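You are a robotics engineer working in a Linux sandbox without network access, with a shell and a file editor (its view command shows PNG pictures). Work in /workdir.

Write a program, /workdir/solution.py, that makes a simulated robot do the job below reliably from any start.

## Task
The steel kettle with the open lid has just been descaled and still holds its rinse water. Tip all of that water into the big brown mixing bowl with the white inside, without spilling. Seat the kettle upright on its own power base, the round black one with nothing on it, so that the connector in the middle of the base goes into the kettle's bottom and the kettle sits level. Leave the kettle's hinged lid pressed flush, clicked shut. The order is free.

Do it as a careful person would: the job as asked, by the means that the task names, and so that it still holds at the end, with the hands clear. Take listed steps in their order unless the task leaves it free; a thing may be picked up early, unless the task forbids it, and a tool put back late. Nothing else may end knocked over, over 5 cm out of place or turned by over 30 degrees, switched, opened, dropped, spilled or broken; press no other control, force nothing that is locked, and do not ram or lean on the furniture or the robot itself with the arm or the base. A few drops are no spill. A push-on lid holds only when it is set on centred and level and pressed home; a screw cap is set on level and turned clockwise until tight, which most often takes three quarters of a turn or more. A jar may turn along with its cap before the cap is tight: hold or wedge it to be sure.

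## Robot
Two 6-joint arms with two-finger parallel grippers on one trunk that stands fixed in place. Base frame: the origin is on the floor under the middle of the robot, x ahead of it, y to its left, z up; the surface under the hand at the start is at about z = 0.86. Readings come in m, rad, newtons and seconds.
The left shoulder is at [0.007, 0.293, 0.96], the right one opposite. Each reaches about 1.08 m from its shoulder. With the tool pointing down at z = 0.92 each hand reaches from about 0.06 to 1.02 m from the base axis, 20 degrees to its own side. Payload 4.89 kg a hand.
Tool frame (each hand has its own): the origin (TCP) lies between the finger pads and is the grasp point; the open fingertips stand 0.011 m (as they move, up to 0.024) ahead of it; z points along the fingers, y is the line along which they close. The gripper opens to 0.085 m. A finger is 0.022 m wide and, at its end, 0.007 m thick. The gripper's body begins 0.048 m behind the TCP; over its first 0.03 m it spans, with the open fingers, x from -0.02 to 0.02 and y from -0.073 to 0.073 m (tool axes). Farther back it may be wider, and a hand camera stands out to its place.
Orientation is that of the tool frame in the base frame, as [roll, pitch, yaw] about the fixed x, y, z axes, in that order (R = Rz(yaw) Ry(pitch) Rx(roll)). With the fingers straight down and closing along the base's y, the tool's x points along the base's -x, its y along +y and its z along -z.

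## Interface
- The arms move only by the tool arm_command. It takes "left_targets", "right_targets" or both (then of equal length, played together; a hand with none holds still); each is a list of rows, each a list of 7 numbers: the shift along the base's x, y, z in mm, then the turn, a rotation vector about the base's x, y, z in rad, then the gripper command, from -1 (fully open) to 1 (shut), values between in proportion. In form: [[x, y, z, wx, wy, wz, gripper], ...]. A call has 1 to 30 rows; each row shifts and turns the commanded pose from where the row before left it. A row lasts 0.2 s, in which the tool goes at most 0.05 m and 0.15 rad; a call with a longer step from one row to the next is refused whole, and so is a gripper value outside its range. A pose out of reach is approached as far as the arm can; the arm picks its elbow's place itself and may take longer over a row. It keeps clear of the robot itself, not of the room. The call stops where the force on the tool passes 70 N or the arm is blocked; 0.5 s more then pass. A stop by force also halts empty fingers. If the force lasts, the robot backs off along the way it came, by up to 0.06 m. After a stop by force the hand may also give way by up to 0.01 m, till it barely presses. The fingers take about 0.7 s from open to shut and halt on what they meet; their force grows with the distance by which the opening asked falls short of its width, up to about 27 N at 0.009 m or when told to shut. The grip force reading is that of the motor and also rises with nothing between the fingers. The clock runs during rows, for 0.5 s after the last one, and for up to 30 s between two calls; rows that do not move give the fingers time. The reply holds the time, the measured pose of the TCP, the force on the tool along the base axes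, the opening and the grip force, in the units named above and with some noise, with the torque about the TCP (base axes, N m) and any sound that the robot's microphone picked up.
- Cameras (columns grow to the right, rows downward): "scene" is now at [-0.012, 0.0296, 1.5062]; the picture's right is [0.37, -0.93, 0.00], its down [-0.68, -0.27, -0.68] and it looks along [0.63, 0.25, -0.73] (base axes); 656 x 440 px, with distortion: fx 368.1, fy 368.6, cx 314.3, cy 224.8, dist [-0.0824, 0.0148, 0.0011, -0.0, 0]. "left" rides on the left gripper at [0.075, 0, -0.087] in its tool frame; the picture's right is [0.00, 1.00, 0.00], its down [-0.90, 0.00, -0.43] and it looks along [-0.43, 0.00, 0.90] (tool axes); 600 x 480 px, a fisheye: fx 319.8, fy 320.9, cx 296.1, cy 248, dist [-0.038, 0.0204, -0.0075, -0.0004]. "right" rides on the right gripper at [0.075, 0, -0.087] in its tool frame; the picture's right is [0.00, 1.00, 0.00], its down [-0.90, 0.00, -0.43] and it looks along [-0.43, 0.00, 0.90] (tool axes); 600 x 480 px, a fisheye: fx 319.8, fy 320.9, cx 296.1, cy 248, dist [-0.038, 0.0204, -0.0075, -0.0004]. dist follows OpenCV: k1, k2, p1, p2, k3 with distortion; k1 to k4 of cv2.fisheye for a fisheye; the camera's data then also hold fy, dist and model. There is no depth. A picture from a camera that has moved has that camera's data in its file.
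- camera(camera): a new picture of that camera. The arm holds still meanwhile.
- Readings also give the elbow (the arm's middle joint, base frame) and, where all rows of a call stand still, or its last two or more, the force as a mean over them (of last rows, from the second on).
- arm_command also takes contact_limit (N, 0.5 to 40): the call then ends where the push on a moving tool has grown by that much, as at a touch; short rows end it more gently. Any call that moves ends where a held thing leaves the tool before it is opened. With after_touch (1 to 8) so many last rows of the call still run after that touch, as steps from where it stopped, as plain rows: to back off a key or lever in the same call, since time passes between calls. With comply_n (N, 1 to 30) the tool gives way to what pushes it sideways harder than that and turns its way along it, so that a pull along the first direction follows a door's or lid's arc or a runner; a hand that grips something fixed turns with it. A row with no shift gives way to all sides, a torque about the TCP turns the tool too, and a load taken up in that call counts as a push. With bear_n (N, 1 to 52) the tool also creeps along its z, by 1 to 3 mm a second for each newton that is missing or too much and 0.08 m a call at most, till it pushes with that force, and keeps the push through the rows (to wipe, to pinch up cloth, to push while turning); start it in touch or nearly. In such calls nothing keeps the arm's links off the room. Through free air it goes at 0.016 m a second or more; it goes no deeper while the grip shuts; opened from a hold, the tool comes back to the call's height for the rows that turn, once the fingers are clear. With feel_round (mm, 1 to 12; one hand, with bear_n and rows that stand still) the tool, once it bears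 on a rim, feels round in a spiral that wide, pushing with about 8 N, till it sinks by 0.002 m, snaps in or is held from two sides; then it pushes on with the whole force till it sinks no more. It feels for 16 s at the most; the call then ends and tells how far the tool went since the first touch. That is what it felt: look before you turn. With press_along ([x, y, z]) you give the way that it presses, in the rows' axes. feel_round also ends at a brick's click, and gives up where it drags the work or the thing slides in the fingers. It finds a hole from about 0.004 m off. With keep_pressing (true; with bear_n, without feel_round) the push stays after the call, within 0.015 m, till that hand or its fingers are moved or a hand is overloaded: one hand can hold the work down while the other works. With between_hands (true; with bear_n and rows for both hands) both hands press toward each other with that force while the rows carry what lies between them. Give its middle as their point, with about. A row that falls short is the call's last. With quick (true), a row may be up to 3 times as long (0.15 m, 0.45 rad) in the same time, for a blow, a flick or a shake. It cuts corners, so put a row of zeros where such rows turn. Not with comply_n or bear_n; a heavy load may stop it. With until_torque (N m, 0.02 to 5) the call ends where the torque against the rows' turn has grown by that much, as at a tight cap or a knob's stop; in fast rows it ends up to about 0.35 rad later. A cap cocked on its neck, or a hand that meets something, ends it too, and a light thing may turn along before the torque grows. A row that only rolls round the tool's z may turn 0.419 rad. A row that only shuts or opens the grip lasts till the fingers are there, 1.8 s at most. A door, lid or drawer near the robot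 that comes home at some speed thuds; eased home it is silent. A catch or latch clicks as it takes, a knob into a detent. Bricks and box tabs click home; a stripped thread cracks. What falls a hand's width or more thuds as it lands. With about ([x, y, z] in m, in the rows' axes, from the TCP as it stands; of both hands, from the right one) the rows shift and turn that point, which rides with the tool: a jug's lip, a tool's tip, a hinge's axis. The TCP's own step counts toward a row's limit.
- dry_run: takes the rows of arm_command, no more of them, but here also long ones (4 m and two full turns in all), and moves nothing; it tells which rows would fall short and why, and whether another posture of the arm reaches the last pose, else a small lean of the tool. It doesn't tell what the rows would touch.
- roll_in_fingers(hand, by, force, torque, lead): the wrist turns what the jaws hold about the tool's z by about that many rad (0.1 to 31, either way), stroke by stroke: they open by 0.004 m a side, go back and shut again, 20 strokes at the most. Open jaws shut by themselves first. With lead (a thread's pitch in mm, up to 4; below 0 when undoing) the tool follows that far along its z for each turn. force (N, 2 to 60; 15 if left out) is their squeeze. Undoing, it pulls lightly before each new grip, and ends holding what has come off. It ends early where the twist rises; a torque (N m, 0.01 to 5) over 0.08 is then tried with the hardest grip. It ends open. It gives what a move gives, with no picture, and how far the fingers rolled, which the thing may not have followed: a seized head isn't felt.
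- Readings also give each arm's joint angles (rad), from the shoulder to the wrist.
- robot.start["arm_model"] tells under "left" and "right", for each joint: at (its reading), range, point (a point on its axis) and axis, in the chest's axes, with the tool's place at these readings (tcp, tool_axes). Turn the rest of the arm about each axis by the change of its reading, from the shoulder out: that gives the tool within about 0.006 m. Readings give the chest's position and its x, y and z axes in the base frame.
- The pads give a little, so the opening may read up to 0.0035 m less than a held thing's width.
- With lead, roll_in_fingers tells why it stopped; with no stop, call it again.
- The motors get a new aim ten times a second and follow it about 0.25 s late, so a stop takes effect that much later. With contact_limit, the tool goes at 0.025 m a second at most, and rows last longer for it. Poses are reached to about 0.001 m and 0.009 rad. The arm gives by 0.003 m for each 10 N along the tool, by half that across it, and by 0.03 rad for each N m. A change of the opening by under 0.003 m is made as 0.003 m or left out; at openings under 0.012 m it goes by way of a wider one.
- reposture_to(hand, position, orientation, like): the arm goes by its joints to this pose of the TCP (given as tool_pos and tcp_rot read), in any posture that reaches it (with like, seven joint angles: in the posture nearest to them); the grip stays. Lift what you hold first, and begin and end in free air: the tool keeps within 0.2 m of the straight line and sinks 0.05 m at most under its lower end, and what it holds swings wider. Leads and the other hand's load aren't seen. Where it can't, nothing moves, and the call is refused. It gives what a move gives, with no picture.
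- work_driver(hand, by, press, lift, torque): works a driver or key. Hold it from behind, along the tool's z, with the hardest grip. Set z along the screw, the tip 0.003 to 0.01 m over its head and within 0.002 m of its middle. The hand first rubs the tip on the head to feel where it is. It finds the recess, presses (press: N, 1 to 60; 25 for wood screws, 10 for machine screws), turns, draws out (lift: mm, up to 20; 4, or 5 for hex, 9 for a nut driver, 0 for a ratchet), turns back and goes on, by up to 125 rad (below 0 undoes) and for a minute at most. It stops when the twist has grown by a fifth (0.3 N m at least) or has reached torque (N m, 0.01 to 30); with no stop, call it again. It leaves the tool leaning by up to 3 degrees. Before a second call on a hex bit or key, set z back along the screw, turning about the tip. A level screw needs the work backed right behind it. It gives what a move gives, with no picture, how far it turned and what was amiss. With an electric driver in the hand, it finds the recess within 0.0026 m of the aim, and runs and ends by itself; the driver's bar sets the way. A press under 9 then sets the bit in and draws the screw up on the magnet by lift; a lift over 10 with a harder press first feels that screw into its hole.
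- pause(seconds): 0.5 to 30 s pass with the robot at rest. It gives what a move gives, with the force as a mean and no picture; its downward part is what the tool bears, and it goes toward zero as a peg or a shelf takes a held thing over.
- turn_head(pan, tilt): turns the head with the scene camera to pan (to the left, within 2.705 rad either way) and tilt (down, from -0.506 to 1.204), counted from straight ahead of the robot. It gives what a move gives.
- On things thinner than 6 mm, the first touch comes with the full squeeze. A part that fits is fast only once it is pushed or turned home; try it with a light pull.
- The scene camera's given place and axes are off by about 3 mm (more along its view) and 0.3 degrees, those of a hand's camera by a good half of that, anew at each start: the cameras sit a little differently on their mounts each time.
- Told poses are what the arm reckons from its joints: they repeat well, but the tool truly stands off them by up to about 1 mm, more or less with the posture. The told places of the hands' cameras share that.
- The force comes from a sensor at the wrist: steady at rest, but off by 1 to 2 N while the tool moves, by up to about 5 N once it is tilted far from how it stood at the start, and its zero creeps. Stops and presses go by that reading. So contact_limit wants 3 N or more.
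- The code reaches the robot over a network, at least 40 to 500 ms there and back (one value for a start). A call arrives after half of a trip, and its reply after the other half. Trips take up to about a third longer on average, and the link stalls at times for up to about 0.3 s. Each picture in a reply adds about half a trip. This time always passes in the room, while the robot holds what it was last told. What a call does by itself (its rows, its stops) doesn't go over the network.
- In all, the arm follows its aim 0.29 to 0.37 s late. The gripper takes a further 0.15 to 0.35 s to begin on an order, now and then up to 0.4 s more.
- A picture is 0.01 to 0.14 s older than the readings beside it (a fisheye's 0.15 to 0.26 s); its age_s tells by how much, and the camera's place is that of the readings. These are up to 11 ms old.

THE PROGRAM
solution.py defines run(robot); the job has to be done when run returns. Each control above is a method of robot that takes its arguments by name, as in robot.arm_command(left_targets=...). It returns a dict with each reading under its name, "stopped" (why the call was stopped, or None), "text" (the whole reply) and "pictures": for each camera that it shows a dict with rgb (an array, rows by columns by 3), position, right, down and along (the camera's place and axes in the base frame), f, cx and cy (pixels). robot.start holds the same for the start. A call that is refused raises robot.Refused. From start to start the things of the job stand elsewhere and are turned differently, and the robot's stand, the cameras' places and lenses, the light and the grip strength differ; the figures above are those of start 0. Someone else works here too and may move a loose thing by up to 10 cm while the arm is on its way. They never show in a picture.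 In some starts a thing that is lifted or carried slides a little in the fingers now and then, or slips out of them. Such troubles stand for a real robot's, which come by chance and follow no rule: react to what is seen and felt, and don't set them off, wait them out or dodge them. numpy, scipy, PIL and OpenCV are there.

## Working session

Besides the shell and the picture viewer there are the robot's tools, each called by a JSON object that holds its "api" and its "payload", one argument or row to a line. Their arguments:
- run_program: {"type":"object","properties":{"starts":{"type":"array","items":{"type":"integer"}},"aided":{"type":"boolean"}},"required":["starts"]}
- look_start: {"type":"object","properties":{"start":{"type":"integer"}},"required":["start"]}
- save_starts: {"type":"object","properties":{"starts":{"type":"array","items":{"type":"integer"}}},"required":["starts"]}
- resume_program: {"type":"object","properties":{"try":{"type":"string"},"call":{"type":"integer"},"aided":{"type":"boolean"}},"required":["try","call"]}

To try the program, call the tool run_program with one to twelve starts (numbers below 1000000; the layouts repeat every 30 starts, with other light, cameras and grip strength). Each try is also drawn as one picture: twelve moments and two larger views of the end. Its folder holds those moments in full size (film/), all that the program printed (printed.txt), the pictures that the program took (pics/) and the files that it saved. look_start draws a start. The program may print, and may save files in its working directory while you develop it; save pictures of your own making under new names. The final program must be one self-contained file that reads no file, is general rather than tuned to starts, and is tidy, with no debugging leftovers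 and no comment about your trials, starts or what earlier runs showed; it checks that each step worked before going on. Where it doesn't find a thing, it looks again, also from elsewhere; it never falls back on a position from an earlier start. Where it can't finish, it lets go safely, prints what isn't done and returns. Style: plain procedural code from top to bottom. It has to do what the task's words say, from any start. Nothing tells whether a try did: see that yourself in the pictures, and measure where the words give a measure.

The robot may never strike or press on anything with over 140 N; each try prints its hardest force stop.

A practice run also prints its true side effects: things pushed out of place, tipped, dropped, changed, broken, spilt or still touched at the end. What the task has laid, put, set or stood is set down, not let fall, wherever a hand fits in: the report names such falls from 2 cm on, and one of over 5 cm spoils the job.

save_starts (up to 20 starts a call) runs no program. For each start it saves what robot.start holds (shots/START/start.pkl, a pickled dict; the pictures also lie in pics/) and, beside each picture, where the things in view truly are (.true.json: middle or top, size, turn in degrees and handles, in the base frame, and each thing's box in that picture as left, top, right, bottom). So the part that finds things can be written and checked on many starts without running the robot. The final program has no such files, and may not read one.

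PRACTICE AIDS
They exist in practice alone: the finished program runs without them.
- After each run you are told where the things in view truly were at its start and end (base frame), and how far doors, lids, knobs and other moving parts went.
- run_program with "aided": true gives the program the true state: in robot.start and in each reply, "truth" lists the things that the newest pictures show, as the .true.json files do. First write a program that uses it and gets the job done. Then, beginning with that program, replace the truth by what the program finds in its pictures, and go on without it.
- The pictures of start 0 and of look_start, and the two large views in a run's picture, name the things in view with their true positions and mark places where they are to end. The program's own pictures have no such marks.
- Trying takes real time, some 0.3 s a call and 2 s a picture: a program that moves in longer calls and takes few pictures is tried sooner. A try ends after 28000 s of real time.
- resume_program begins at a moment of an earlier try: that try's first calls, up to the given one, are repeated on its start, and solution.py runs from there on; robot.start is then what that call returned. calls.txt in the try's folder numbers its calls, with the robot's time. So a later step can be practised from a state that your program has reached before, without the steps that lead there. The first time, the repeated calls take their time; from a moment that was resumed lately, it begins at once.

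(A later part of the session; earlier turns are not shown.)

View /workdir/runs/012_start0/film.png

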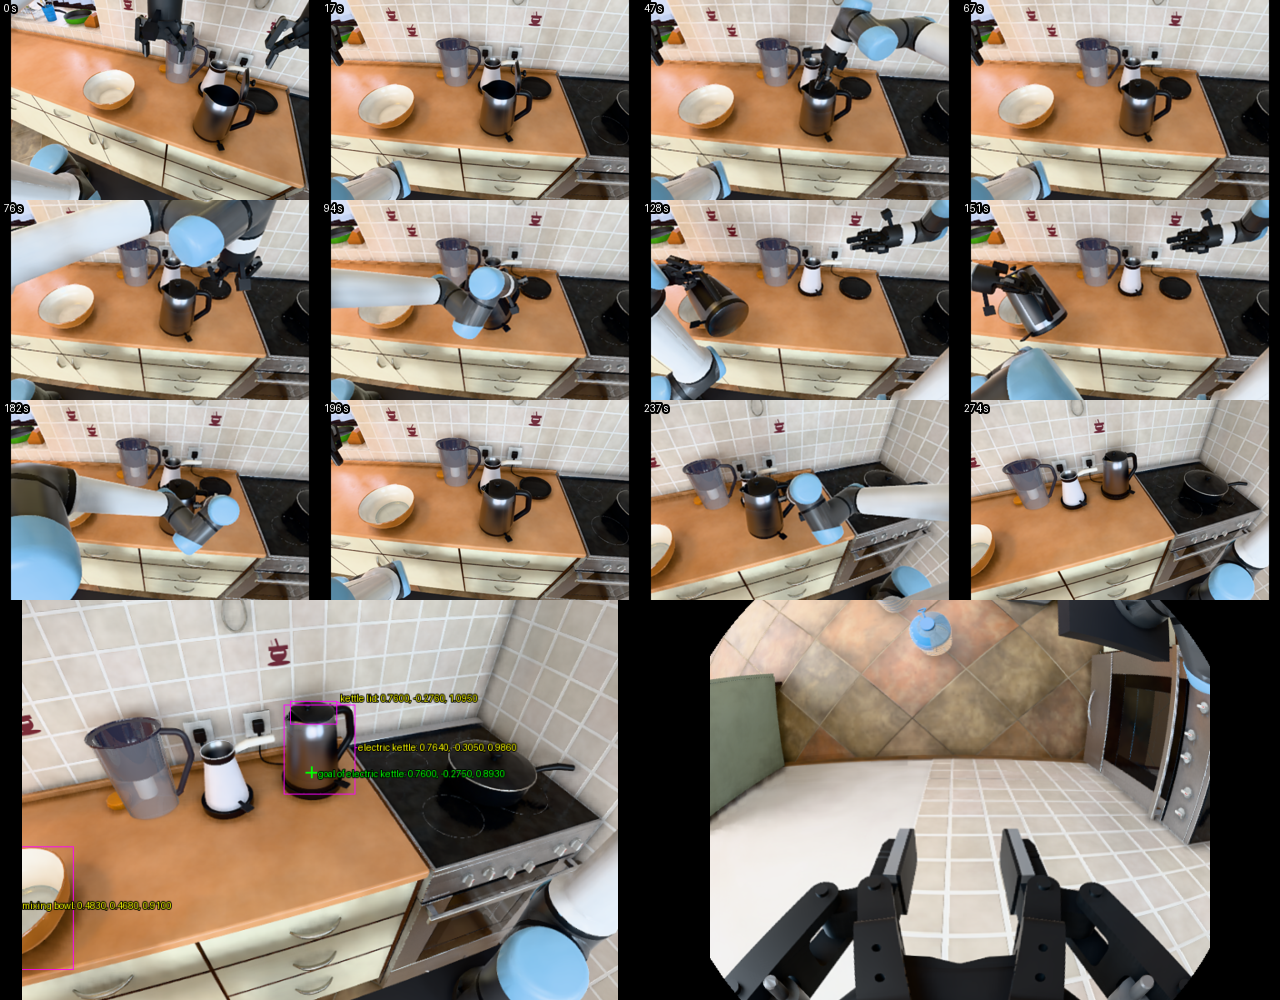

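{"api": "run_program", "payload": {
  "starts": [1,3,4,5,6,9,15,19],
  "aided": true
}}

```text
start 1: the program ran to its end; ended at 355 s after 136 calls; force stops 0; side effects: none; picture: runs/013_start1/film.png
truly, at the start (base frame, m): electric kettle middle [0.49, -0.082, 0.97], turned -90.0 degrees; mixing bowl middle [0.499, 0.303, 0.91], turned -142.0 degrees; kettle base top [0.76, -0.275, 0.877], turned -90.0 degrees; kettle lid middle [0.491, -0.104, 1.138], turned to 81.8 degrees (shut 0.0, open 82.0); kettle switch middle [0.392, -0.106, 0.882], turned to 0.0 degrees (shut 0.0, open 14.0)
truly, at the end (base frame, m): electric kettle middle [0.765, -0.307, 0.986], turned -80.0 degrees; mixing bowl middle [0.499, 0.303, 0.91], turned -142.0 degrees; kettle base top [0.76, -0.275, 0.877], turned -90.0 degrees; kettle lid middle [0.76, -0.278, 1.095], turned to -0.0 degrees (shut 0.0, open 82.0)
truly, parts that move: kettle lid turns from 0 (shut) to 82 (open) degrees: 81.8 at the start, -0 to 81.8 on the way, -0 at the end; kettle switch turns from 0 (shut) to 14 (open) degrees: 0 at the start, 0 to 0 on the way, 0 at the end; coffee pot switch turns from 0 (shut) to 14 (open) degrees: -0 at the start, -0 to -0 on the way, -0 at the end; jam cupboard door turns from 0 (shut) to 100 (open) degrees: 0 at the start, 0 to 0 on the way, 0 at the end; top stack drawer slides from 0 (shut) to 351 (open) mm: 0 at the start, 0 to 0 on the way, 0 at the end
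z -12.4
#15 [68] t=178 bowl fisheye [498.4 305.8] q 0.90 true [0.499, 0.303, 0.91]
#16 [71] t=183 hold left q 0.68 slip [ 1.5  1.2  3.1 -0.6 -2.1 -0.5] at [277.3 170.9 993.3] tilt 53.6 err [-0.  -3.5 -0.5 -0.8 -0.7 -0. ] o 0.0235 43.9 Fz -12.7
    weigh 13.10 t=204 empty_kettle:693
    weigh 13.00 t=207 empty_kettle:695
#17 [84] t=238 hold left q 0.74 slip [ 0.4  2.4  1.6  0.5 -1.  -0.4] at [486.4 -50.1 891.1] tilt 1.5 err [ 1.6 -2.8 -3.2 -1.2  0.4 -0.8] o 0.0235 43.5 Fz -8.9
    weigh 8.60 t=242 put_back:606<empty_kettle:701
  [87] t=245 play:444<move:459<lower:589 left [0.4886, -0.1748, 1.0024] F [-2.0, -1.1, -6.9] o 0.0235 stopped in row 10 (left hand): the force on the tool changed by as much as was asked; the commanded pose now l []
    weigh 0.10 t=249 put_back:609<empty_kettle:701
#18 [94] t=261 find kettle [486. -48.] yaw 91.5 q 0.85 true [0.489, -0.081, 0.97]
#19 [97] t=265 find base [ 756. -271.] yaw 0.0 q 0.81 true [0.76, -0.275, 0.877]
#20 [101] t=279 base fisheye [ 758.8 -275.4] q 0.96 true [0.76, -0.275, 0.871]
#21 [104] t=283 base radial [ 756.  -270.8] q 0.84 true [0.76, -0.275, 0.871]
#22 [108] t=293 kettle right q 0.72 moved [-0.5 -2.6 -0.1] err [-2.9 -1.9  0.1  0.1  0.1  0.8] lid -0.0
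#23 [111] t=298 kettle right q 0.79 moved [ 1.4  0.5 -0.6] err [-1.5 -1.4  0.1  0.1  0.1  0.2] lid -0.0
#24 [114] t=305 kettle right q 0.59 moved [-0.3 -0.4  0.4] err [-1.8 -1.8  0.1  0.1  0.1  0.6] lid -0.0
#25 [118] t=312 hold right q 0.72 slip [ 0.5  1.8  0.9  1.1 -0.3 -0.9] at [487.  -47.7 921.7] tilt 1.5 err [ 0.6 -2.6 -3.  -1.1  0.7 -0.9] o 0.024 43.8 Fz -8.1
#26 [121] t=320 hold right q 0.68 slip [ 0.6  1.4  2.7  0.3 -1.2 -0.3] at [ 758.1 -272.5  911.9] tilt 1.2 err [ 1.1 -0.8 -2.8 -0.3  0.  -0.4] o 0.024 44.4 Fz -8.4
#27 [124] t=324 base radial [ 760.2 -273. ] q 0.63 true [0.76, -0.275, 0.871]
#28 [126] t=326 hold right q 0.65 slip [ 0.7  1.7  3.   0.2 -1.2 -0.3] at [ 758.9 -275.2  895. ] tilt 0.4 err [ 0.9 -0.3 -2.6 -0.1 -0.1  0. ] o 0.024 43.5 Fz -7.4
  [127] t=331 play:444<move:459<lower:589 right [0.779, -0.3995, 1.0193] F [-2.4, 0.7, -5.8] o 0.024 stopped in row 15 (right hand): the force on the tool changed by as much as was asked; the commanded pose now  []
#29 [129] t=332 hold right q 0.62 slip [ 1.1  1.8  4.  -0.2 -1.7 -0.6] at [ 761.7 -274.4  873.2] tilt 0.5 err [ 2.8  0.3 -2.8  0.3 -0.5 -0.5] o 0.024 44.2 Fz -6.4
#30 [133] t=339 kettle right q 0.54 moved [-3.5 -1.9  0.1] err [-1.  -1.2  0.6  0.1 -0.2  0.1] lid -0.0
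Not done: shut the lid

start 3: the program ran to its end; ended at 335 s after 140 calls; force stops 0; side effects: none; picture: runs/013_start3/film.png
truly, at the start (base frame, m): electric kettle middle [0.49, -0.133, 0.97], turned -90.0 degrees; mixing bowl middle [0.518, 0.272, 0.91], turned 165.0 degrees; kettle base top [0.76, -0.325, 0.877], turned -90.0 degrees; kettle lid middle [0.491, -0.154, 1.138], turned to 81.8 degrees (shut 0.0, open 82.0); kettle switch middle [0.392, -0.157, 0.882], turned to 0.0 degrees (shut 0.0, open 14.0)
truly, at the end (base frame, m): electric kettle middle [0.764, -0.357, 0.986], turned -81.0 degrees; mixing bowl middle [0.518, 0.272, 0.91], turned 165.0 degrees; kettle base top [0.76, -0.325, 0.877], turned -90.0 degrees; kettle lid middle [0.76, -0.328, 1.095], turned to -0.0 degrees (shut 0.0, open 82.0)
truly, parts that move: kettle lid turns from 0 (shut) to 82 (open) degrees: 81.8 at the start, -0 to 81.8 on the way, -0 at the end; kettle switch turns from 0 (shut) to 14 (open) degrees: 0 at the start, 0 to 0 on the way, 0 at the end; coffee pot switch turns from 0 (shut) to 14 (open) degrees: -0 at the start, -0 to -0 on the way, -0 at the end; jam cupboard door turns from 0 (shut) to 100 (open) degrees: 0 at the start, 0 to 0 on the way, 0 at the end; top stack drawer slides from 0 (shut) to 351 (open) mm: 0 at the start, 0 to 0 on the way, 0 at the end
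7] o 0.024 26.3 Fz -9.9
#16 [72] t=173 bowl fisheye [514.1 272. ] q 0.88 true [0.518, 0.272, 0.91]
#17 [75] t=177 hold left q 0.68 slip [ 2.7  1.8  5.8 -0.1 -2.2  0.3] at [294.8 151.1 991.4] tilt 52.9 err [-0.  -5.  -1.1 -0.5 -1.1  0.6] o 0.0236 25.7 Fz -10.1
    weigh 7.40 t=197 empty_kettle:693
    weigh 7.60 t=200 empty_kettle:695
#18 [88] t=229 hold left q 0.76 slip [ 2.   1.4  2.9  1.5 -0.6 -0. ] at [ 482.2 -103.   890.6] tilt 2.3 err [ 0.  -3.5 -2.7 -0.7  0.7 -0.8] o 0.024 26.1 Fz -6.7
    weigh 6.70 t=233 put_back:606<empty_kettle:701
  [91] t=236 play:444<move:459<lower:589 left [0.4856, -0.2224, 1.004] F [1.7, 1.6, -5.5] o 0.024 stopped in row 11 (left hand): the force on the tool changed by as much as was asked; the commanded pose now l []
    weigh -2.10 t=240 put_back:609<empty_kettle:701
#19 [98] t=251 find kettle [485. -94.] yaw 90.9 q 0.85 true [0.487, -0.128, 0.97]
#20 [101] t=254 find base [ 758. -320.] yaw 0.0 q 0.82 true [0.76, -0.325, 0.877]
#21 [105] t=267 base fisheye [ 759.2 -326.9] q 0.81 true [0.76, -0.325, 0.871]
#22 [108] t=270 base radial [ 757.9 -321.9] q 0.82 true [0.76, -0.325, 0.871]
#23 [112] t=280 kettle right q 0.72 moved [-0.6 -6.  -0.1] err [-1.7 -3.8  0.  -0.  -0.2  0.7] lid -0.0
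#24 [115] t=284 kettle right q 0.80 moved [ 1.3  1.  -0.8] err [-0.4 -2.8  0.  -0.  -0.2 -0.1] lid -0.0
#25 [118] t=290 kettle right q 0.61 moved [-0.1 -0.   0.5] err [-0.5 -2.8  0.  -0.  -0.2  0.4] lid -0.0
#26 [122] t=297 hold right q 0.69 slip [ 1.   3.   1.2  1.2  0.1 -0.6] at [485.9 -98.9 920.5] tilt 1.5 err [ 2.  -2.7 -3.5 -0.9  0.7 -1. ] o 0.024 25.1 Fz -8.4
#27 [125] t=304 hold right q 0.67 slip [ 1.7  2.8  2.9  0.7 -0.8  1. ] at [ 757.7 -326.   910.6] tilt 1.0 err [ 1.6 -0.6 -2.6  0.1 -0.2  0.3] o 0.0244 26.1 Fz -8.0
#28 [128] t=307 base radial [ 761.8 -324.2] q 0.62 true [0.76, -0.325, 0.871]
#29 [130] t=309 hold right q 0.69 slip [ 1.9  2.6  2.7  0.5 -1.   1.3] at [ 758.2 -326.9  895.8] tilt 0.4 err [ 1.  -0.8 -2.2  0.4 -0.2  0.4] o 0.0244 25.2 Fz -7.8
  [131] t=313 play:444<move:459<lower:589 right [0.7773, -0.45, 1.0193] F [0.2, -1.2, -4.4] o 0.0244 stopped in row 15 (right hand): the force on the tool changed by as much as was asked; the commanded pose now  []
#30 [133] t=314 hold right q 0.67 slip [ 2.3  2.7  3.4  0.  -1.2  0.6] at [ 761.8 -325.7  873.7] tilt 0.7 err [ 4.   0.1 -2.2  0.5 -0.9 -0.5] o 0.0244 25.9 Fz -6.7
#31 [137] t=321 kettle right q 0.56 moved [-2.7 -2.9 -0.5] err [ 0.8 -3.2  0.6  0.1 -0.2 -0.5] lid -0.0
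Done.

start 4: the program ran to its end; ended at 375 s after 163 calls; force stops 0; side effects: none; picture: runs/013_start4/film.png
truly, at the start (base frame, m): electric kettle middle [0.49, -0.033, 0.97], turned -90.0 degrees; mixing bowl middle [0.608, 0.536, 0.91], turned -74.0 degrees; kettle base top [0.76, -0.225, 0.877], turned -90.0 degrees; kettle lid middle [0.491, -0.054, 1.138], turned to 81.8 degrees (shut 0.0, open 82.0); kettle switch middle [0.392, -0.057, 0.882], turned to 0.0 degrees (shut 0.0, open 14.0)
truly, at the end (base frame, m): electric kettle middle [0.77, -0.259, 0.986], turned -80.0 degrees; mixing bowl middle [0.608, 0.536, 0.91], turned -74.0 degrees; kettle base top [0.766, -0.226, 0.877], turned -88.0 degrees; kettle lid middle [0.765, -0.23, 1.095], turned to -0.0 degrees (shut 0.0, open 82.0)
truly, parts that move: kettle lid turns from 0 (shut) to 82 (open) degrees: 81.8 at the start, -0 to 81.8 on the way, -0 at the end; kettle switch turns from 0 (shut) to 14 (open) degrees: 0 at the start, 0 to 0 on the way, 0 at the end; jam cupboard door turns from 0 (shut) to 100 (open) degrees: 0 at the start, 0 to 0 on the way, 0 at the end; coffee pot switch turns from 0 (shut) to 14 (open) degrees: -0 at the start, -0 to -0 on the way, -0 at the end; top stack drawer slides from 0 (shut) to 351 (open) mm: 0 at the start, 0 to 0 on the way, 0 at the end; front left hob knob turns from 0 (shut) to 160 (open) degrees: 0 at the start, 0 to 0 on the way, 0 at the end
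 -1.1] o 0.0245 23.2 Fz -6.1
#23 [102] t=247 hold right q 0.73 slip [  3.3   3.8  25.7   8.6   4.1 -16.4] at [ 770.3 -237.8  880.9] tilt 8.0 err [ 1.  -1.6 -5.6 -0.6  0.1 -0.4] o 0.0256 22.8 Fz -6.6
#24 [105] t=252 base radial [ 772.4 -230.8] q 0.58 true [0.766, -0.226, 0.871]
Trying to seat the kettle: the base is not where it was.
#25 [108] t=259 hold right q 0.80 slip [  2.9   4.6  24.7  17.4  12.2 -14. ] at [454.8 -35.3 876.1] tilt 12.1 err [ 0.6 -3.9 -4.5 -1.6  0.7 -1.1] o 0.0288 23.0 Fz -6.9
    weigh 7.80 t=264 put_back:606<withdraw:763
  [111] t=266 play:444<move:459<lower:589 right [0.4831, -0.1282, 1.0324] F [-1.8, 3.7, -7.6] o 0.0292 stopped in row 7 (right hand): the force on the tool changed by as much as was asked; the commanded pose now l []
    weigh -1.30 t=270 put_back:609<withdraw:763
#26 [121] t=293 find kettle [461. -14.] yaw 107.7 q 0.80 true [0.468, -0.042, 0.97]
#27 [124] t=296 find base [ 772. -230.] yaw 0.0 q 0.89 true [0.766, -0.226, 0.877]
#28 [128] t=309 base fisheye [ 764.2 -228.4] q 0.62 true [0.766, -0.226, 0.871]
#29 [131] t=312 base radial [ 771.3 -230. ] q 0.90 true [0.766, -0.226, 0.871]
#30 [135] t=323 kettle right q 0.71 moved [-4.8 -1.9  0.7] err [-1.6 -4.7  0.   0.  -0.3  0.5] lid -0.0
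#31 [138] t=327 kettle right q 0.72 moved [ 1.1  1.  -0.7] err [-0.5 -3.7  0.   0.  -0.3 -0.2] lid -0.0
#32 [141] t=332 kettle right q 0.66 moved [-0.2  0.   0.6] err [-0.7 -3.7  0.   0.  -0.3  0.3] lid -0.0
#33 [145] t=338 hold right q 0.70 slip [ 0.9  3.4  3.3  1.   0.9 -0.2] at [458.3 -16.1 915.5] tilt 0.8 err [ 1.9 -3.4 -5.2 -1.4  0.4 -1.2] o 0.0245 22.6 Fz -7.0
#34 [148] t=345 hold right q 0.77 slip [2.  3.3 4.8 0.6 1.1 1.3] at [ 762.4 -229.9  908.8] tilt 0.2 err [ 0.7 -1.7 -4.2 -0.1  0.  -0. ] o 0.0252 22.6 Fz -6.4
#35 [151] t=348 base radial [ 773.1 -230.6] q 0.65 true [0.766, -0.226, 0.871]
#36 [153] t=349 hold right q 0.71 slip [1.9 3.3 4.8 0.5 1.  1.6] at [ 763.1 -227.8  895.4] tilt 0.3 err [ 0.8 -1.  -3.8  0.1 -0.2 -0. ] o 0.0252 22.9 Fz -6.4
  [154] t=354 play:444<move:459<lower:589 right [0.7822, -0.3507, 1.0198] F [-0.6, 2.5, -2.6] o 0.0252 stopped in row 16 (right hand): the force on the tool changed by as much as was asked; the commanded pose now  []
#37 [156] t=355 hold right q 0.61 slip [ 2.1  2.9  4.8 -0.1  0.7  1.3] at [ 765.6 -226.9  873. ] tilt 0.8 err [ 1.4  0.1 -2.9  0.6 -0.7  0.4] o 0.0252 22.4 Fz -4.7
#38 [160] t=360 kettle right q 0.52 moved [-2.7 -4.  -0.5] err [-1.1 -4.2  0.4 -0.1 -0.1 -0.6] lid -0.0
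Done.

start 5: the program ran to its end; ended at 421 s after 181 calls; force stops 0; side effects: none; picture: runs/013_start5/film.png
truly, at the start (base frame, m): electric kettle middle [0.54, -0.033, 0.97], turned -90.0 degrees; mixing bowl middle [0.543, 0.417, 0.91], turned 172.0 degrees; kettle base top [0.81, -0.225, 0.877], turned -90.0 degrees; kettle lid middle [0.541, -0.054, 1.138], turned to 81.8 degrees (shut 0.0, open 82.0); kettle switch middle [0.442, -0.057, 0.882], turned to 0.0 degrees (shut 0.0, open 14.0)
truly, at the end (base frame, m): electric kettle middle [0.814, -0.257, 0.986], turned -80.0 degrees; mixing bowl middle [0.543, 0.417, 0.91], turned 172.0 degrees; kettle base top [0.81, -0.225, 0.877], turned -90.0 degrees; kettle lid middle [0.809, -0.229, 1.095], turned to -0.0 degrees (shut 0.0, open 82.0)
truly, parts that move: kettle lid turns from 0 (shut) to 82 (open) degrees: 81.8 at the start, -0 to 81.8 on the way, -0 at the end; kettle switch turns from 0 (shut) to 14 (open) degrees: 0 at the start, 0 to 0 on the way, 0 at the end; jam cupboard door turns from 0 (shut) to 100 (open) degrees: 0 at the start, 0 to 0 on the way, 0 at the end; coffee pot switch turns from 0 (shut) to 14 (open) degrees: -0 at the start, -0 to -0 on the way, -0 at the end; top stack drawer slides from 0 (shut) to 351 (open) mm: 0 at the start, 0 to 0 on the way, 0 at the end; front left hob knob turns from 0 (shut) to 160 (open) degrees: 0 at the start, 0 to 0 on the way, 0 at the end
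701
#25 [125] t=326 find kettle [524.  -6.] yaw 97.0 q 0.88 true [0.526, -0.036, 0.97]
#26 [128] t=329 find base [ 816. -229.] yaw 0.0 q 0.85 true [0.81, -0.225, 0.877]
#27 [132] t=343 base fisheye [ 810.4 -226. ] q 0.98 true [0.81, -0.225, 0.871]
#28 [135] t=346 base radial [ 817.9 -230.6] q 0.88 true [0.81, -0.225, 0.871]
#29 [139] t=355 kettle right q 0.73 moved [-4.1  0.7  0.9] err [-1.7 -2.   0.1  0.1 -0.1  1.1] lid -0.0
#30 [142] t=359 kettle right q 0.67 moved [ 0.8  0.6 -0.5] err [-0.9 -1.4  0.1  0.1 -0.1  0.6] lid -0.0
#31 [145] t=365 kettle right q 0.63 moved [ 0.5 -0.6 -0.2] err [-0.5 -2.   0.1  0.1 -0.1  0.4] lid -0.0
#32 [149] t=372 hold right q 0.77 slip [0.4 0.5 1.5 3.1 6.7 0.4] at [516.5 -22.5 905.8] tilt 7.0 err [ 2.  -2.9 -2.9 -1.3  0.3 -0.9] o 0.028 20.9 Fz -10.5
#33 [152] t=381 hold right q 0.73 slip [1.1 0.6 3.9 6.1 9.7 3.5] at [ 798.1 -237.3  901.8] tilt 4.2 err [ 1.  -1.4 -3.  -0.4 -0.2  0.3] o 0.0301 20.4 Fz -10.2
#34 [155] t=384 base radial [ 818.2 -230.7] q 0.64 true [0.81, -0.225, 0.871]
#35 [157] t=385 hold right q 0.70 slip [ 1.4  0.5  4.   7.7 10.   5.3] at [ 802.2 -228.6  893.8] tilt 1.5 err [ 1.4 -0.8 -2.5 -0.  -0.3  0.3] o 0.0304 21.2 Fz -10.0
#36 [159] t=387 hold right q 0.72 slip [ 1.4  0.5  3.9  7.8 10.1  5.3] at [ 801.9 -228.7  893.8] tilt 1.6 err [ 1.8 -1.1 -2.6 -0.2 -0.2  0. ] o 0.0304 20.7 Fz -10.0
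#37 [162] t=389 base radial [ 818.3 -230.7] q 0.65 true [0.81, -0.225, 0.871]
#38 [164] t=391 hold right q 0.72 slip [ 1.6  0.5  3.6  8.9 10.2  6.5] at [ 805.9 -227.5  895.4] tilt 0.9 err [ 1.  -1.6 -2.6 -0.3 -0.2  0.4] o 0.0304 20.9 Fz -10.2
#39 [166] t=392 hold right q 0.72 slip [ 1.7  0.5  3.5  8.9 10.2  6.6] at [ 805.7 -227.6  895.4] tilt 0.9 err [ 0.8 -1.7 -2.6 -0.4 -0.1  0.5] o 0.0304 20.9 Fz -10.2
#40 [169] t=395 base radial [ 818.2 -230.8] q 0.64 true [0.81, -0.225, 0.871]
#41 [171] t=396 hold right q 0.67 slip [ 1.4  0.3  4.1  9.1 10.2  7.1] at [ 808.1 -226.1  893.4] tilt 0.2 err [ 1.  -1.6 -2.6 -0.3 -0.2  0.1] o 0.0304 21.2 Fz -9.9
  [172] t=400 play:444<move:459<lower:589 right [0.8304, -0.3489, 1.0206] F [2.5, 2.2, -7.6] o 0.0308 stopped in row 14 (right hand): the force on the tool changed by as much as was asked; the commanded pose now  []
#42 [174] t=401 hold right q 0.69 slip [ 1.   0.7  4.4  9.3 10.2  7.1] at [ 809.3 -225.4  873.9] tilt 0.4 err [ 1.6 -1.2 -3.  -0.3 -0.3  0. ] o 0.0308 20.3 Fz -8.2
#43 [178] t=407 kettle right q 0.60 moved [-1.3 -1.5  0.2] err [ 0.5 -2.   0.5 -0.  -0.1 -0.4] lid -0.0
Done.

start 6: the program ran to its end; ended at 276 s after 103 calls; force stops 0; side effects: none; picture: runs/013_start6/film.png
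truly, at the start (base frame, m): electric kettle middle [0.54, -0.082, 0.97], turned -90.0 degrees; mixing bowl middle [0.611, 0.384, 0.91], turned -177.0 degrees; kettle base top [0.81, -0.275, 0.877], turned -90.0 degrees; kettle lid middle [0.541, -0.104, 1.138], turned to 81.8 degrees (shut 0.0, open 82.0); kettle switch middle [0.442, -0.106, 0.882], turned to 0.0 degrees (shut 0.0, open 14.0)
truly, at the end (base frame, m): electric kettle middle [0.541, -0.079, 0.97], turned -90.0 degrees; mixing bowl middle [0.611, 0.384, 0.91], turned -177.0 degrees; kettle base top [0.81, -0.275, 0.877], turned -90.0 degrees; kettle lid middle [0.541, -0.05, 1.079], turned to -0.0 degrees (shut 0.0, open 82.0)
truly, parts that move: kettle lid turns from 0 (shut) to 82 (open) degrees: 81.8 at the start, -0 to 81.8 on the way, -0 at the end; kettle switch turns from 0 (shut) to 14 (open) degrees: 0 at the start, 0 to 0 on the way, 0 at the end; coffee pot switch turns from 0 (shut) to 14 (open) degrees: -0 at the start, -0 to -0 on the way, -0 at the end; jam cupboard door turns from 0 (shut) to 100 (open) degrees: 0 at the start, 0 to 0 on the way, 0 at the end; top stack drawer slides from 0 (shut) to 351 (open) mm: 0 at the start, 0 to 0 on the way, 0 at the end
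.542, -0.0387, 1.1127] F [-1.9, -1.8, 0.3] o 0.0235 stopped in row 15 (right hand): the force on the tool changed by as much as was asked; the commanded pose now  ['heard: click']
#04 [21] t=57 kettle right q 0.85 moved [ 1.6  1.2 -0.4] err [ 1.5 -1.7  0.   0.  -0.  -0.7] lid -0.0
    lid 0.0 q 0.30
#05 [26] t=70 find kettle [539. -44.] yaw 90.2 q 0.82 true [0.542, -0.079, 0.97]
#06 [29] t=74 find bowl [610. 385.] yaw 0.0 q 0.90 true [0.611, 0.384, 0.91]
#07 [32] t=81 kettle left q 0.75 moved [ 2.6 -5.6  0.1] err [-0.2 -2.6  0.   0.  -0.   0.5] lid -0.0
#08 [35] t=85 kettle left q 0.69 moved [0.6 0.4 0.1] err [ 0.4 -2.1  0.   0.  -0.   0.6] lid -0.0
#09 [38] t=92 kettle left q 0.61 moved [-0.2  0.2 -0.1] err [ 0.2 -1.9  0.   0.  -0.   0.5] lid -0.0
#10 [42] t=100 hold left q 0.44 slip [ 1.3  6.1  2.6  7.7  2.  -0.1] at [529.9 -52.8 907.7] tilt 28.6 err [-11.4  -3.5  14.8  -4.6   6.1   0.5] o 0.0235 43.9 Fz -14.8
#11 [47] t=120 hold left q 0.47 slip [ 2.6  6.8 12.2 11.7  1.1  0.8] at [433.2 248.3 985.3] tilt 33.1 err [-5.5  3.6  9.4  0.8  4.7 -0.9] o 0.0235 43.9 Fz -12.4
#12 [49] t=122 bowl fisheye [613.2 378.9] q 0.71 true [0.611, 0.384, 0.91]
#13 [52] t=126 hold left q 0.74 slip [ 5.4  8.1 29.6 12.7 -1.6  0.9] at [410.1 211.8 983.2] tilt 52.1 err [-0.9 -3.  -0.2 -0.3  0.4 -1.1] o 0.0235 43.5 Fz -11.9
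    weigh 9.40 t=146 empty_kettle:693
    weigh 9.30 t=149 empty_kettle:695
#14 [64] t=178 hold left q 0.88 slip [ 6.4 11.4 30.6 18.4 -0.6 -3.3] at [536.  -53.8 887.1] tilt 5.5 err [ 1.  -3.4 -1.  -0.9  0.9 -0.4] o 0.0241 43.2 Fz -11.7
    weigh 11.90 t=181 put_back:606<empty_kettle:701
  [67] t=184 play:444<move:459<lower:589 left [0.5311, -0.1683, 1.0337] F [0.9, -0.2, -11.3] o 0.0241 stopped in row 9 (left hand): the force on the tool changed by as much as was asked; the commanded pose now li []
    weigh 2.90 t=188 put_back:609<empty_kettle:701
#15 [74] t=200 find kettle [537. -44.] yaw 90.7 q 0.82 true [0.541, -0.079, 0.97]
#16 [77] t=204 find base [ 806. -267.] yaw 0.0 q 0.89 true [0.81, -0.275, 0.877]
#17 [81] t=217 base fisheye [ 807.4 -270.8] q 0.38 true [0.81, -0.275, 0.871]
Trying to seat the kettle: the base is not where it was.
#18 [90] t=239 find kettle [537. -43.] yaw 90.6 q 0.82 true [0.541, -0.079, 0.97]
#19 [93] t=243 find base [ 806. -267.] yaw 0.0 q 0.88 true [0.81, -0.275, 0.877]
#20 [97] t=256 base fisheye [ 808.3 -271.2] q 0.39 true [0.81, -0.275, 0.871]
Trying to seat the kettle: the base is not where it was.
Not done: seat the kettle

start 9: the program ran to its end; ended at 281 s after 118 calls; force stops 0; side effects: none; picture: runs/013_start9/film.png
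truly, at the start (base frame, m): electric kettle middle [0.54, -0.132, 0.97], turned -90.0 degrees; mixing bowl middle [0.589, 0.302, 0.91], turned -169.0 degrees; kettle base top [0.81, -0.325, 0.877], turned -90.0 degrees; kettle lid middle [0.541, -0.154, 1.138], turned to 81.8 degrees (shut 0.0, open 82.0); kettle switch middle [0.442, -0.156, 0.882], turned to 0.0 degrees (shut 0.0, open 14.0)
truly, at the end (base frame, m): electric kettle middle [0.815, -0.357, 0.986], turned -81.0 degrees; mixing bowl middle [0.589, 0.302, 0.91], turned -169.0 degrees; kettle base top [0.81, -0.325, 0.877], turned -90.0 degrees; kettle lid middle [0.811, -0.328, 1.095], turned to -0.0 degrees (shut 0.0, open 82.0)
truly, parts that move: kettle lid turns from 0 (shut) to 82 (open) degrees: 81.8 at the start, -0 to 81.8 on the way, -0 at the end; kettle switch turns from 0 (shut) to 14 (open) degrees: 0 at the start, 0 to 0 on the way, 0 at the end; coffee pot switch turns from 0 (shut) to 14 (open) degrees: -0 at the start, -0 to -0 on the way, -0 at the end; jam cupboard door turns from 0 (shut) to 100 (open) degrees: 0 at the start, 0 to 0 on the way, 0 at the end; top stack drawer slides from 0 (shut) to 351 (open) mm: 0 at the start, 0 to 0 on the way, 0 at the end
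 fisheye [587.  301.9] q 0.77 true [0.589, 0.302, 0.91]
#13 [52] t=122 hold left q 0.62 slip [ 2.2  2.1  4.2  1.1 -1.1 -0.1] at [373.4 161.7 993.7] tilt 54.5 err [-3.9 -1.3  1.1 -0.3  0.7 -1.1] o 0.0238 38.7 Fz -11.6
    weigh 8.90 t=142 empty_kettle:693
    weigh 8.50 t=145 empty_kettle:695
    weigh 8.90 t=148 empty_kettle:695
#14 [66] t=177 hold left q 0.77 slip [ 1.9  1.9  4.6  1.  -1.  -0.7] at [ 538.9 -100.3  889.5] tilt 0.1 err [ 0.9 -2.6 -2.5 -0.9  0.4 -0.7] o 0.0238 38.8 Fz -9.0
    weigh 8.40 t=180 put_back:606<empty_kettle:701
  [69] t=183 play:444<move:459<lower:589 left [0.539, -0.2236, 1.0062] F [-0.7, -2.4, -5.5] o 0.0238 stopped in row 11 (left hand): the force on the tool changed by as much as was asked; the commanded pose now l []
    weigh -0.20 t=187 put_back:609<empty_kettle:701
#15 [76] t=198 find kettle [ 540. -103.] yaw 91.6 q 0.85 true [0.54, -0.13, 0.97]
#16 [79] t=201 find base [ 818. -331.] yaw 0.0 q 0.86 true [0.81, -0.325, 0.877]
#17 [83] t=214 base fisheye [ 809.9 -325.2] q 0.97 true [0.81, -0.325, 0.871]
#18 [86] t=217 base radial [ 813.5 -328.9] q 0.84 true [0.81, -0.325, 0.871]
#19 [90] t=227 kettle right q 0.74 moved [-3.7  3.2  0.5] err [-2.5 -1.8  0.  -0.  -0.1  1.2] lid -0.0
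#20 [93] t=231 kettle right q 0.78 moved [ 1.4  0.1 -0.6] err [-1.1 -1.7  0.  -0.  -0.1  0.6] lid -0.0
#21 [96] t=237 kettle right q 0.61 moved [-0.2 -0.3  0. ] err [-1.3 -2.1  0.  -0.  -0.1  0.6] lid -0.0
#22 [100] t=244 hold right q 0.72 slip [ 0.7  1.8  1.5  1.1 -0.2 -1.1] at [538.1 -98.2 920.4] tilt 1.5 err [ 0.9 -3.1 -3.3 -1.2  0.5 -0.5] o 0.0241 38.4 Fz -11.4
#23 [103] t=251 hold right q 0.69 slip [ 2.2  0.4  9.6  1.  -1.2 -0.3] at [ 807.8 -324.5  904.4] tilt 1.2 err [ 1.5 -0.7 -3.2 -0.4 -0.1 -0.3] o 0.0238 39.0 Fz -10.8
#24 [106] t=254 base radial [ 814.2 -329.1] q 0.63 true [0.81, -0.325, 0.871]
#25 [108] t=255 hold right q 0.72 slip [ 1.9  0.3  9.2  0.9 -1.3 -0.1] at [ 809.  -325.2  895.1] tilt 0.1 err [ 1.4 -0.7 -2.5 -0.2 -0.5  0.5] o 0.0238 38.8 Fz -10.8
  [109] t=260 play:444<move:459<lower:589 right [0.8304, -0.4472, 1.0261] F [-1.0, -1.3, -7.0] o 0.0238 stopped in row 15 (right hand): the force on the tool changed by as much as was asked; the commanded pose now  []
#26 [111] t=261 hold right q 0.66 slip [ 2.6 -0.1 10.1  0.4 -1.7 -0.5] at [ 811.5 -323.4  874.6] tilt 0.8 err [ 2.8  0.3 -2.5  0.2 -0.7 -0.2] o 0.0238 38.9 Fz -9.9
#27 [115] t=267 kettle right q 0.63 moved [-2.4 -2.5  0.1] err [-0.3 -1.4  0.4 -0.1 -0.2  0.4] lid -0.0
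Done.

start 15: the program crashed; ended at 162 s after 66 calls; force stops 0; side effects: kettle switch is still touched; kettle is still touched; picture: runs/013_start15/film.png
truly, at the start (base frame, m): electric kettle middle [0.44, -0.133, 0.97], turned -90.0 degrees; mixing bowl middle [0.476, 0.345, 0.91], turned 83.0 degrees; kettle base top [0.71, -0.325, 0.877], turned -90.0 degrees; kettle lid middle [0.441, -0.154, 1.138], turned to 81.8 degrees (shut 0.0, open 82.0); kettle switch middle [0.342, -0.157, 0.882], turned to 0.0 degrees (shut 0.0, open 14.0); coffee pot switch middle [0.608, -0.112, 0.898], turned to -0.0 degrees (shut 0.0, open 14.0)
truly, at the end (base frame, m): electric kettle middle [0.325, 0.24, 1.104], turned -130.0 degrees; mixing bowl middle [0.476, 0.345, 0.91], turned 83.0 degrees; kettle base top [0.71, -0.325, 0.877], turned -90.0 degrees; kettle lid middle [0.389, 0.298, 1.176], turned to -0.0 degrees (shut 0.0, open 82.0); kettle switch middle [0.201, 0.261, 1.055], turned to -0.0 degrees (shut 0.0, open 14.0)
truly, parts that move: kettle lid turns from 0 (shut) to 82 (open) degrees: 81.8 at the start, -0 to 81.8 on the way, -0 at the end; kettle switch turns from 0 (shut) to 14 (open) degrees: 0 at the start, 0 to 0 on the way, -0 at the end; coffee pot switch turns from 0 (shut) to 14 (open) degrees: -0 at the start, -0 to -0 on the way, -0 at the end; jam cupboard door turns from 0 (shut) to 100 (open) degrees: 0 at the start, 0 to 0 on the way, 0 at the end; top stack drawer slides from 0 (shut) to 351 (open) mm: 0 at the start, 0 to 0 on the way, 0 at the end
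g to empty the kettle: the kettle did not get where it was to go.
  [64] t=160 play:444<set_fingers:472<withdraw:760 right [-0.3415, -0.7601, 1.22] F [0.6, 0.2, 1.0] o 0.0422  ['the left upper arm leant on something, up to 14 N', 'hardest press of base, trunk or arm so far: 41 N']
  [65] t=161 play:444<move:459<carry:580 left [0.2937, 0.2115, 1.2006] F [2.1, -1.5, -5.6] o 0.024  ["left hand out of reach, approached as far as the arm can: row 2 (row 2: the arm would meet the robot's body; short by 0.007 m and 0.017 rad)", 'the left upper arm leant on something, up to 26 N', 'hardest press of base, trunk or arm so far: 41 N']
  [66] t=162 play:444<move:459<carry:580 left [0.2946, 0.2116, 1.2003] F [1.9, -2.2, -5.4] o 0.024  ["left hand out of reach, approached as far as the arm can: row 1 (row 1: the arm would meet the robot's body; short by 0.019 m and 0.052 rad)", 'hardest press of base, trunk or arm so far: 41 N']
Traceback (most recent call last):
  File "solution.py", line 779, in run
    step(job)
    ~~~~^^^^^
  File "solution.py", line 701, in empty_kettle
    weight = put_back(job, "left")
  File "solution.py", line 602, in put_back
    carry(job, hand, [*job.way_back[::-1], above] if gap(held, above)[0] > 0.04 else [above])
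    ~~~~~^^^^^^^^^^^^^^^^^^^^^^^^^^^^^^^^^^^^^^^^^^^^^^^^^^^^^^^^^^^^^^^^^^^^^^^^^^^^^^^^^^^^
  File "solution.py", line 584, in carry
    raise Trouble("the kettle did not get where it was to go")
<run_path>.Trouble: the kettle did not get where it was to go

During handling of the above exception, another exception occurred:

Traceback (most recent call last):
  File "solution.py", line 876, in run
    _run(_Robot(robot))
    ~~~~^^^^^^^^^^^^^^^
  File "solution.py", line 783, in run
    withdraw(job)
    ~~~~~~~~^^^^^
  File "solution.py", line 763, in withdraw
    put_back(job, job.carrier)
    ~~~~~~~~^^^^^^^^^^^^^^^^^^
  File "solution.py", line 602, in put_back
    carry(job, hand, [*job.way_back[::-1], above] if gap(held, above)[0] > 0.04 else [above])
    ~~~~~^^^^^^^^^^^^^^^^^^^^^^^^^^^^^^^^^^^^^^^^^^^^^^^^^^^^^^^^^^^^^^^^^^^^^^^^^^^^^^^^^^^^
  File "solution.py", line 584, in carry
    raise Trouble("the kettle did not get where it was to go")
<run_path>.Trouble: the kettle did not get where it was to go

start 19: the program ran to its end; ended at 400 s after 213 calls; force stops 0; side effects: none; picture: runs/013_start19/film.png
truly, at the start (base frame, m): electric kettle middle [0.44, -0.082, 0.97], turned -90.0 degrees; mixing bowl middle [0.452, 0.394, 0.91], turned -43.0 degrees; kettle base top [0.71, -0.275, 0.877], turned -90.0 degrees; kettle lid middle [0.441, -0.104, 1.138], turned to 81.8 degrees (shut 0.0, open 82.0); kettle switch middle [0.342, -0.106, 0.882], turned to 0.0 degrees (shut 0.0, open 14.0)
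truly, at the end (base frame, m): electric kettle middle [0.423, -0.088, 0.97], turned -81.0 degrees; mixing bowl middle [0.452, 0.394, 0.91], turned -43.0 degrees; kettle base top [0.71, -0.275, 0.877], turned -90.0 degrees; kettle lid middle [0.419, -0.059, 1.079], turned to -0.0 degrees (shut 0.0, open 82.0)
truly, parts that move: kettle lid turns from 0 (shut) to 82 (open) degrees: 81.8 at the start, -0 to 81.8 on the way, -0 at the end; kettle switch turns from 0 (shut) to 14 (open) degrees: 0 at the start, 0 to 0 on the way, 0 at the end; coffee pot switch turns from 0 (shut) to 14 (open) degrees: -0 at the start, -0 to -0 on the way, -0 at the end; jam cupboard door turns from 0 (shut) to 100 (open) degrees: 0 at the start, 0 to 0 on the way, 0 at the end; top stack drawer slides from 0 (shut) to 351 (open) mm: 0 at the start, 0 to 0 on the way, 0 at the end; front left hob knob turns from 0 (shut) to 160 (open) degrees: 0 at the start, 0 to 0 on the way, 0 at the end
 708. -271.] yaw 0.0 q 0.92 true [0.71, -0.275, 0.877]
#39 [161] t=316 base fisheye [ 709.2 -275.8] q 0.83 true [0.71, -0.275, 0.871]
#40 [164] t=318 base radial [ 709.1 -269.9] q 0.91 true [0.71, -0.275, 0.871]
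#41 [168] t=328 kettle right q 0.75 moved [ 2.1 -6.7  0.4] err [-1.3 -3.   0.1  0.1 -0.2  0.7] lid -0.0
#42 [171] t=331 kettle right q 0.77 moved [ 1.1  0.7 -0.7] err [-0.3 -2.3  0.1  0.1 -0.2 -0.1] lid -0.0
#43 [174] t=337 kettle right q 0.61 moved [ 0.4 -0.2  0.5] err [ 0.1 -2.5  0.1  0.1 -0.2  0.4] lid -0.0
#44 [178] t=343 hold right q 0.77 slip [ 0.9  2.2  2.7  4.  10.6  1.7] at [411.8 -88.5 898.6] tilt 10.8 err [ 0.5 -3.5 -2.6 -1.3  0.7 -0.7] o 0.0305 24.0 Fz -12.2
#45 [181] t=351 hold right q 0.79 slip [ 2.1  2.5  9.4  8.6 14.8  3.9] at [ 694.9 -290.5  896.2] tilt 6.0 err [ 0.5 -1.2 -2.9 -0.1  0.3  0. ] o 0.0335 23.7 Fz -11.5
#46 [184] t=355 base radial [ 710.4 -270.7] q 0.61 true [0.71, -0.275, 0.871]
#47 [186] t=356 hold right q 0.73 slip [ 2.7  2.7  8.8 12.1 15.6  6.3] at [ 695.4 -280.9  893.8] tilt 3.2 err [ 0.5 -2.3 -3.1 -0.7  0.5 -0.2] o 0.034 23.6 Fz -11.6
#48 [188] t=358 hold right q 0.75 slip [ 2.9  2.6  8.6 12.1 15.5  6.5] at [ 694.9 -281.   894.2] tilt 3.2 err [-0.  -2.3 -2.8 -0.6  0.5 -0. ] o 0.034 23.9 Fz -11.4
#49 [191] t=360 base radial [ 710.4 -270.8] q 0.61 true [0.71, -0.275, 0.871]
#50 [193] t=361 hold right q 0.76 slip [ 3.1  2.6 12.3 14.7 17.6  6.9] at [ 701.5 -283.3  886.6] tilt 3.4 err [ 0.5 -2.3 -2.8 -0.7  0.9 -0.4] o 0.0351 24.0 Fz -11.3
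#51 [195] t=362 hold right q 0.76 slip [ 3.2  2.6 11.9 14.9 17.5  7.1] at [ 700.6 -283.6  887. ] tilt 3.6 err [-0.5 -2.6 -2.3 -0.7  1.  -0.1] o 0.0351 23.7 Fz -11.3
#52 [198] t=365 base radial [ 710.4 -270.7] q 0.63 true [0.71, -0.275, 0.871]
#53 [200] t=366 hold right q 0.74 slip [ 2.9  2.7 10.7 18.2 17.9  9.1] at [ 696.6 -279.1  894.5] tilt 3.0 err [-2.6 -3.4 -1.3 -1.3  2.1 -0.6] o 0.0351 23.9 Fz -11.9
Trying to seat the kettle: the kettle does not come to rest on the base.
#54 [203] t=373 hold right q 0.80 slip [ 3.4  2.6 10.7 20.1 18.9 11.7] at [409.3 -63.3 888.8] tilt 2.1 err [-1.5 -3.9 -1.9 -1.2  1.1  0.4] o 0.0356 23.9 Fz -11.9
    weigh 11.30 t=376 put_back:606<withdraw:763
  [206] t=378 play:444<move:459<lower:589 right [0.4354, -0.1798, 1.0129] F [0.3, -1.3, -9.7] o 0.0359 stopped in row 10 (right hand): the force on the tool changed by as much as was asked; the commanded pose now  []
    weigh 0.40 t=382 put_back:609<withdraw:763
Not done: empty the kettle, seat the kettle
```

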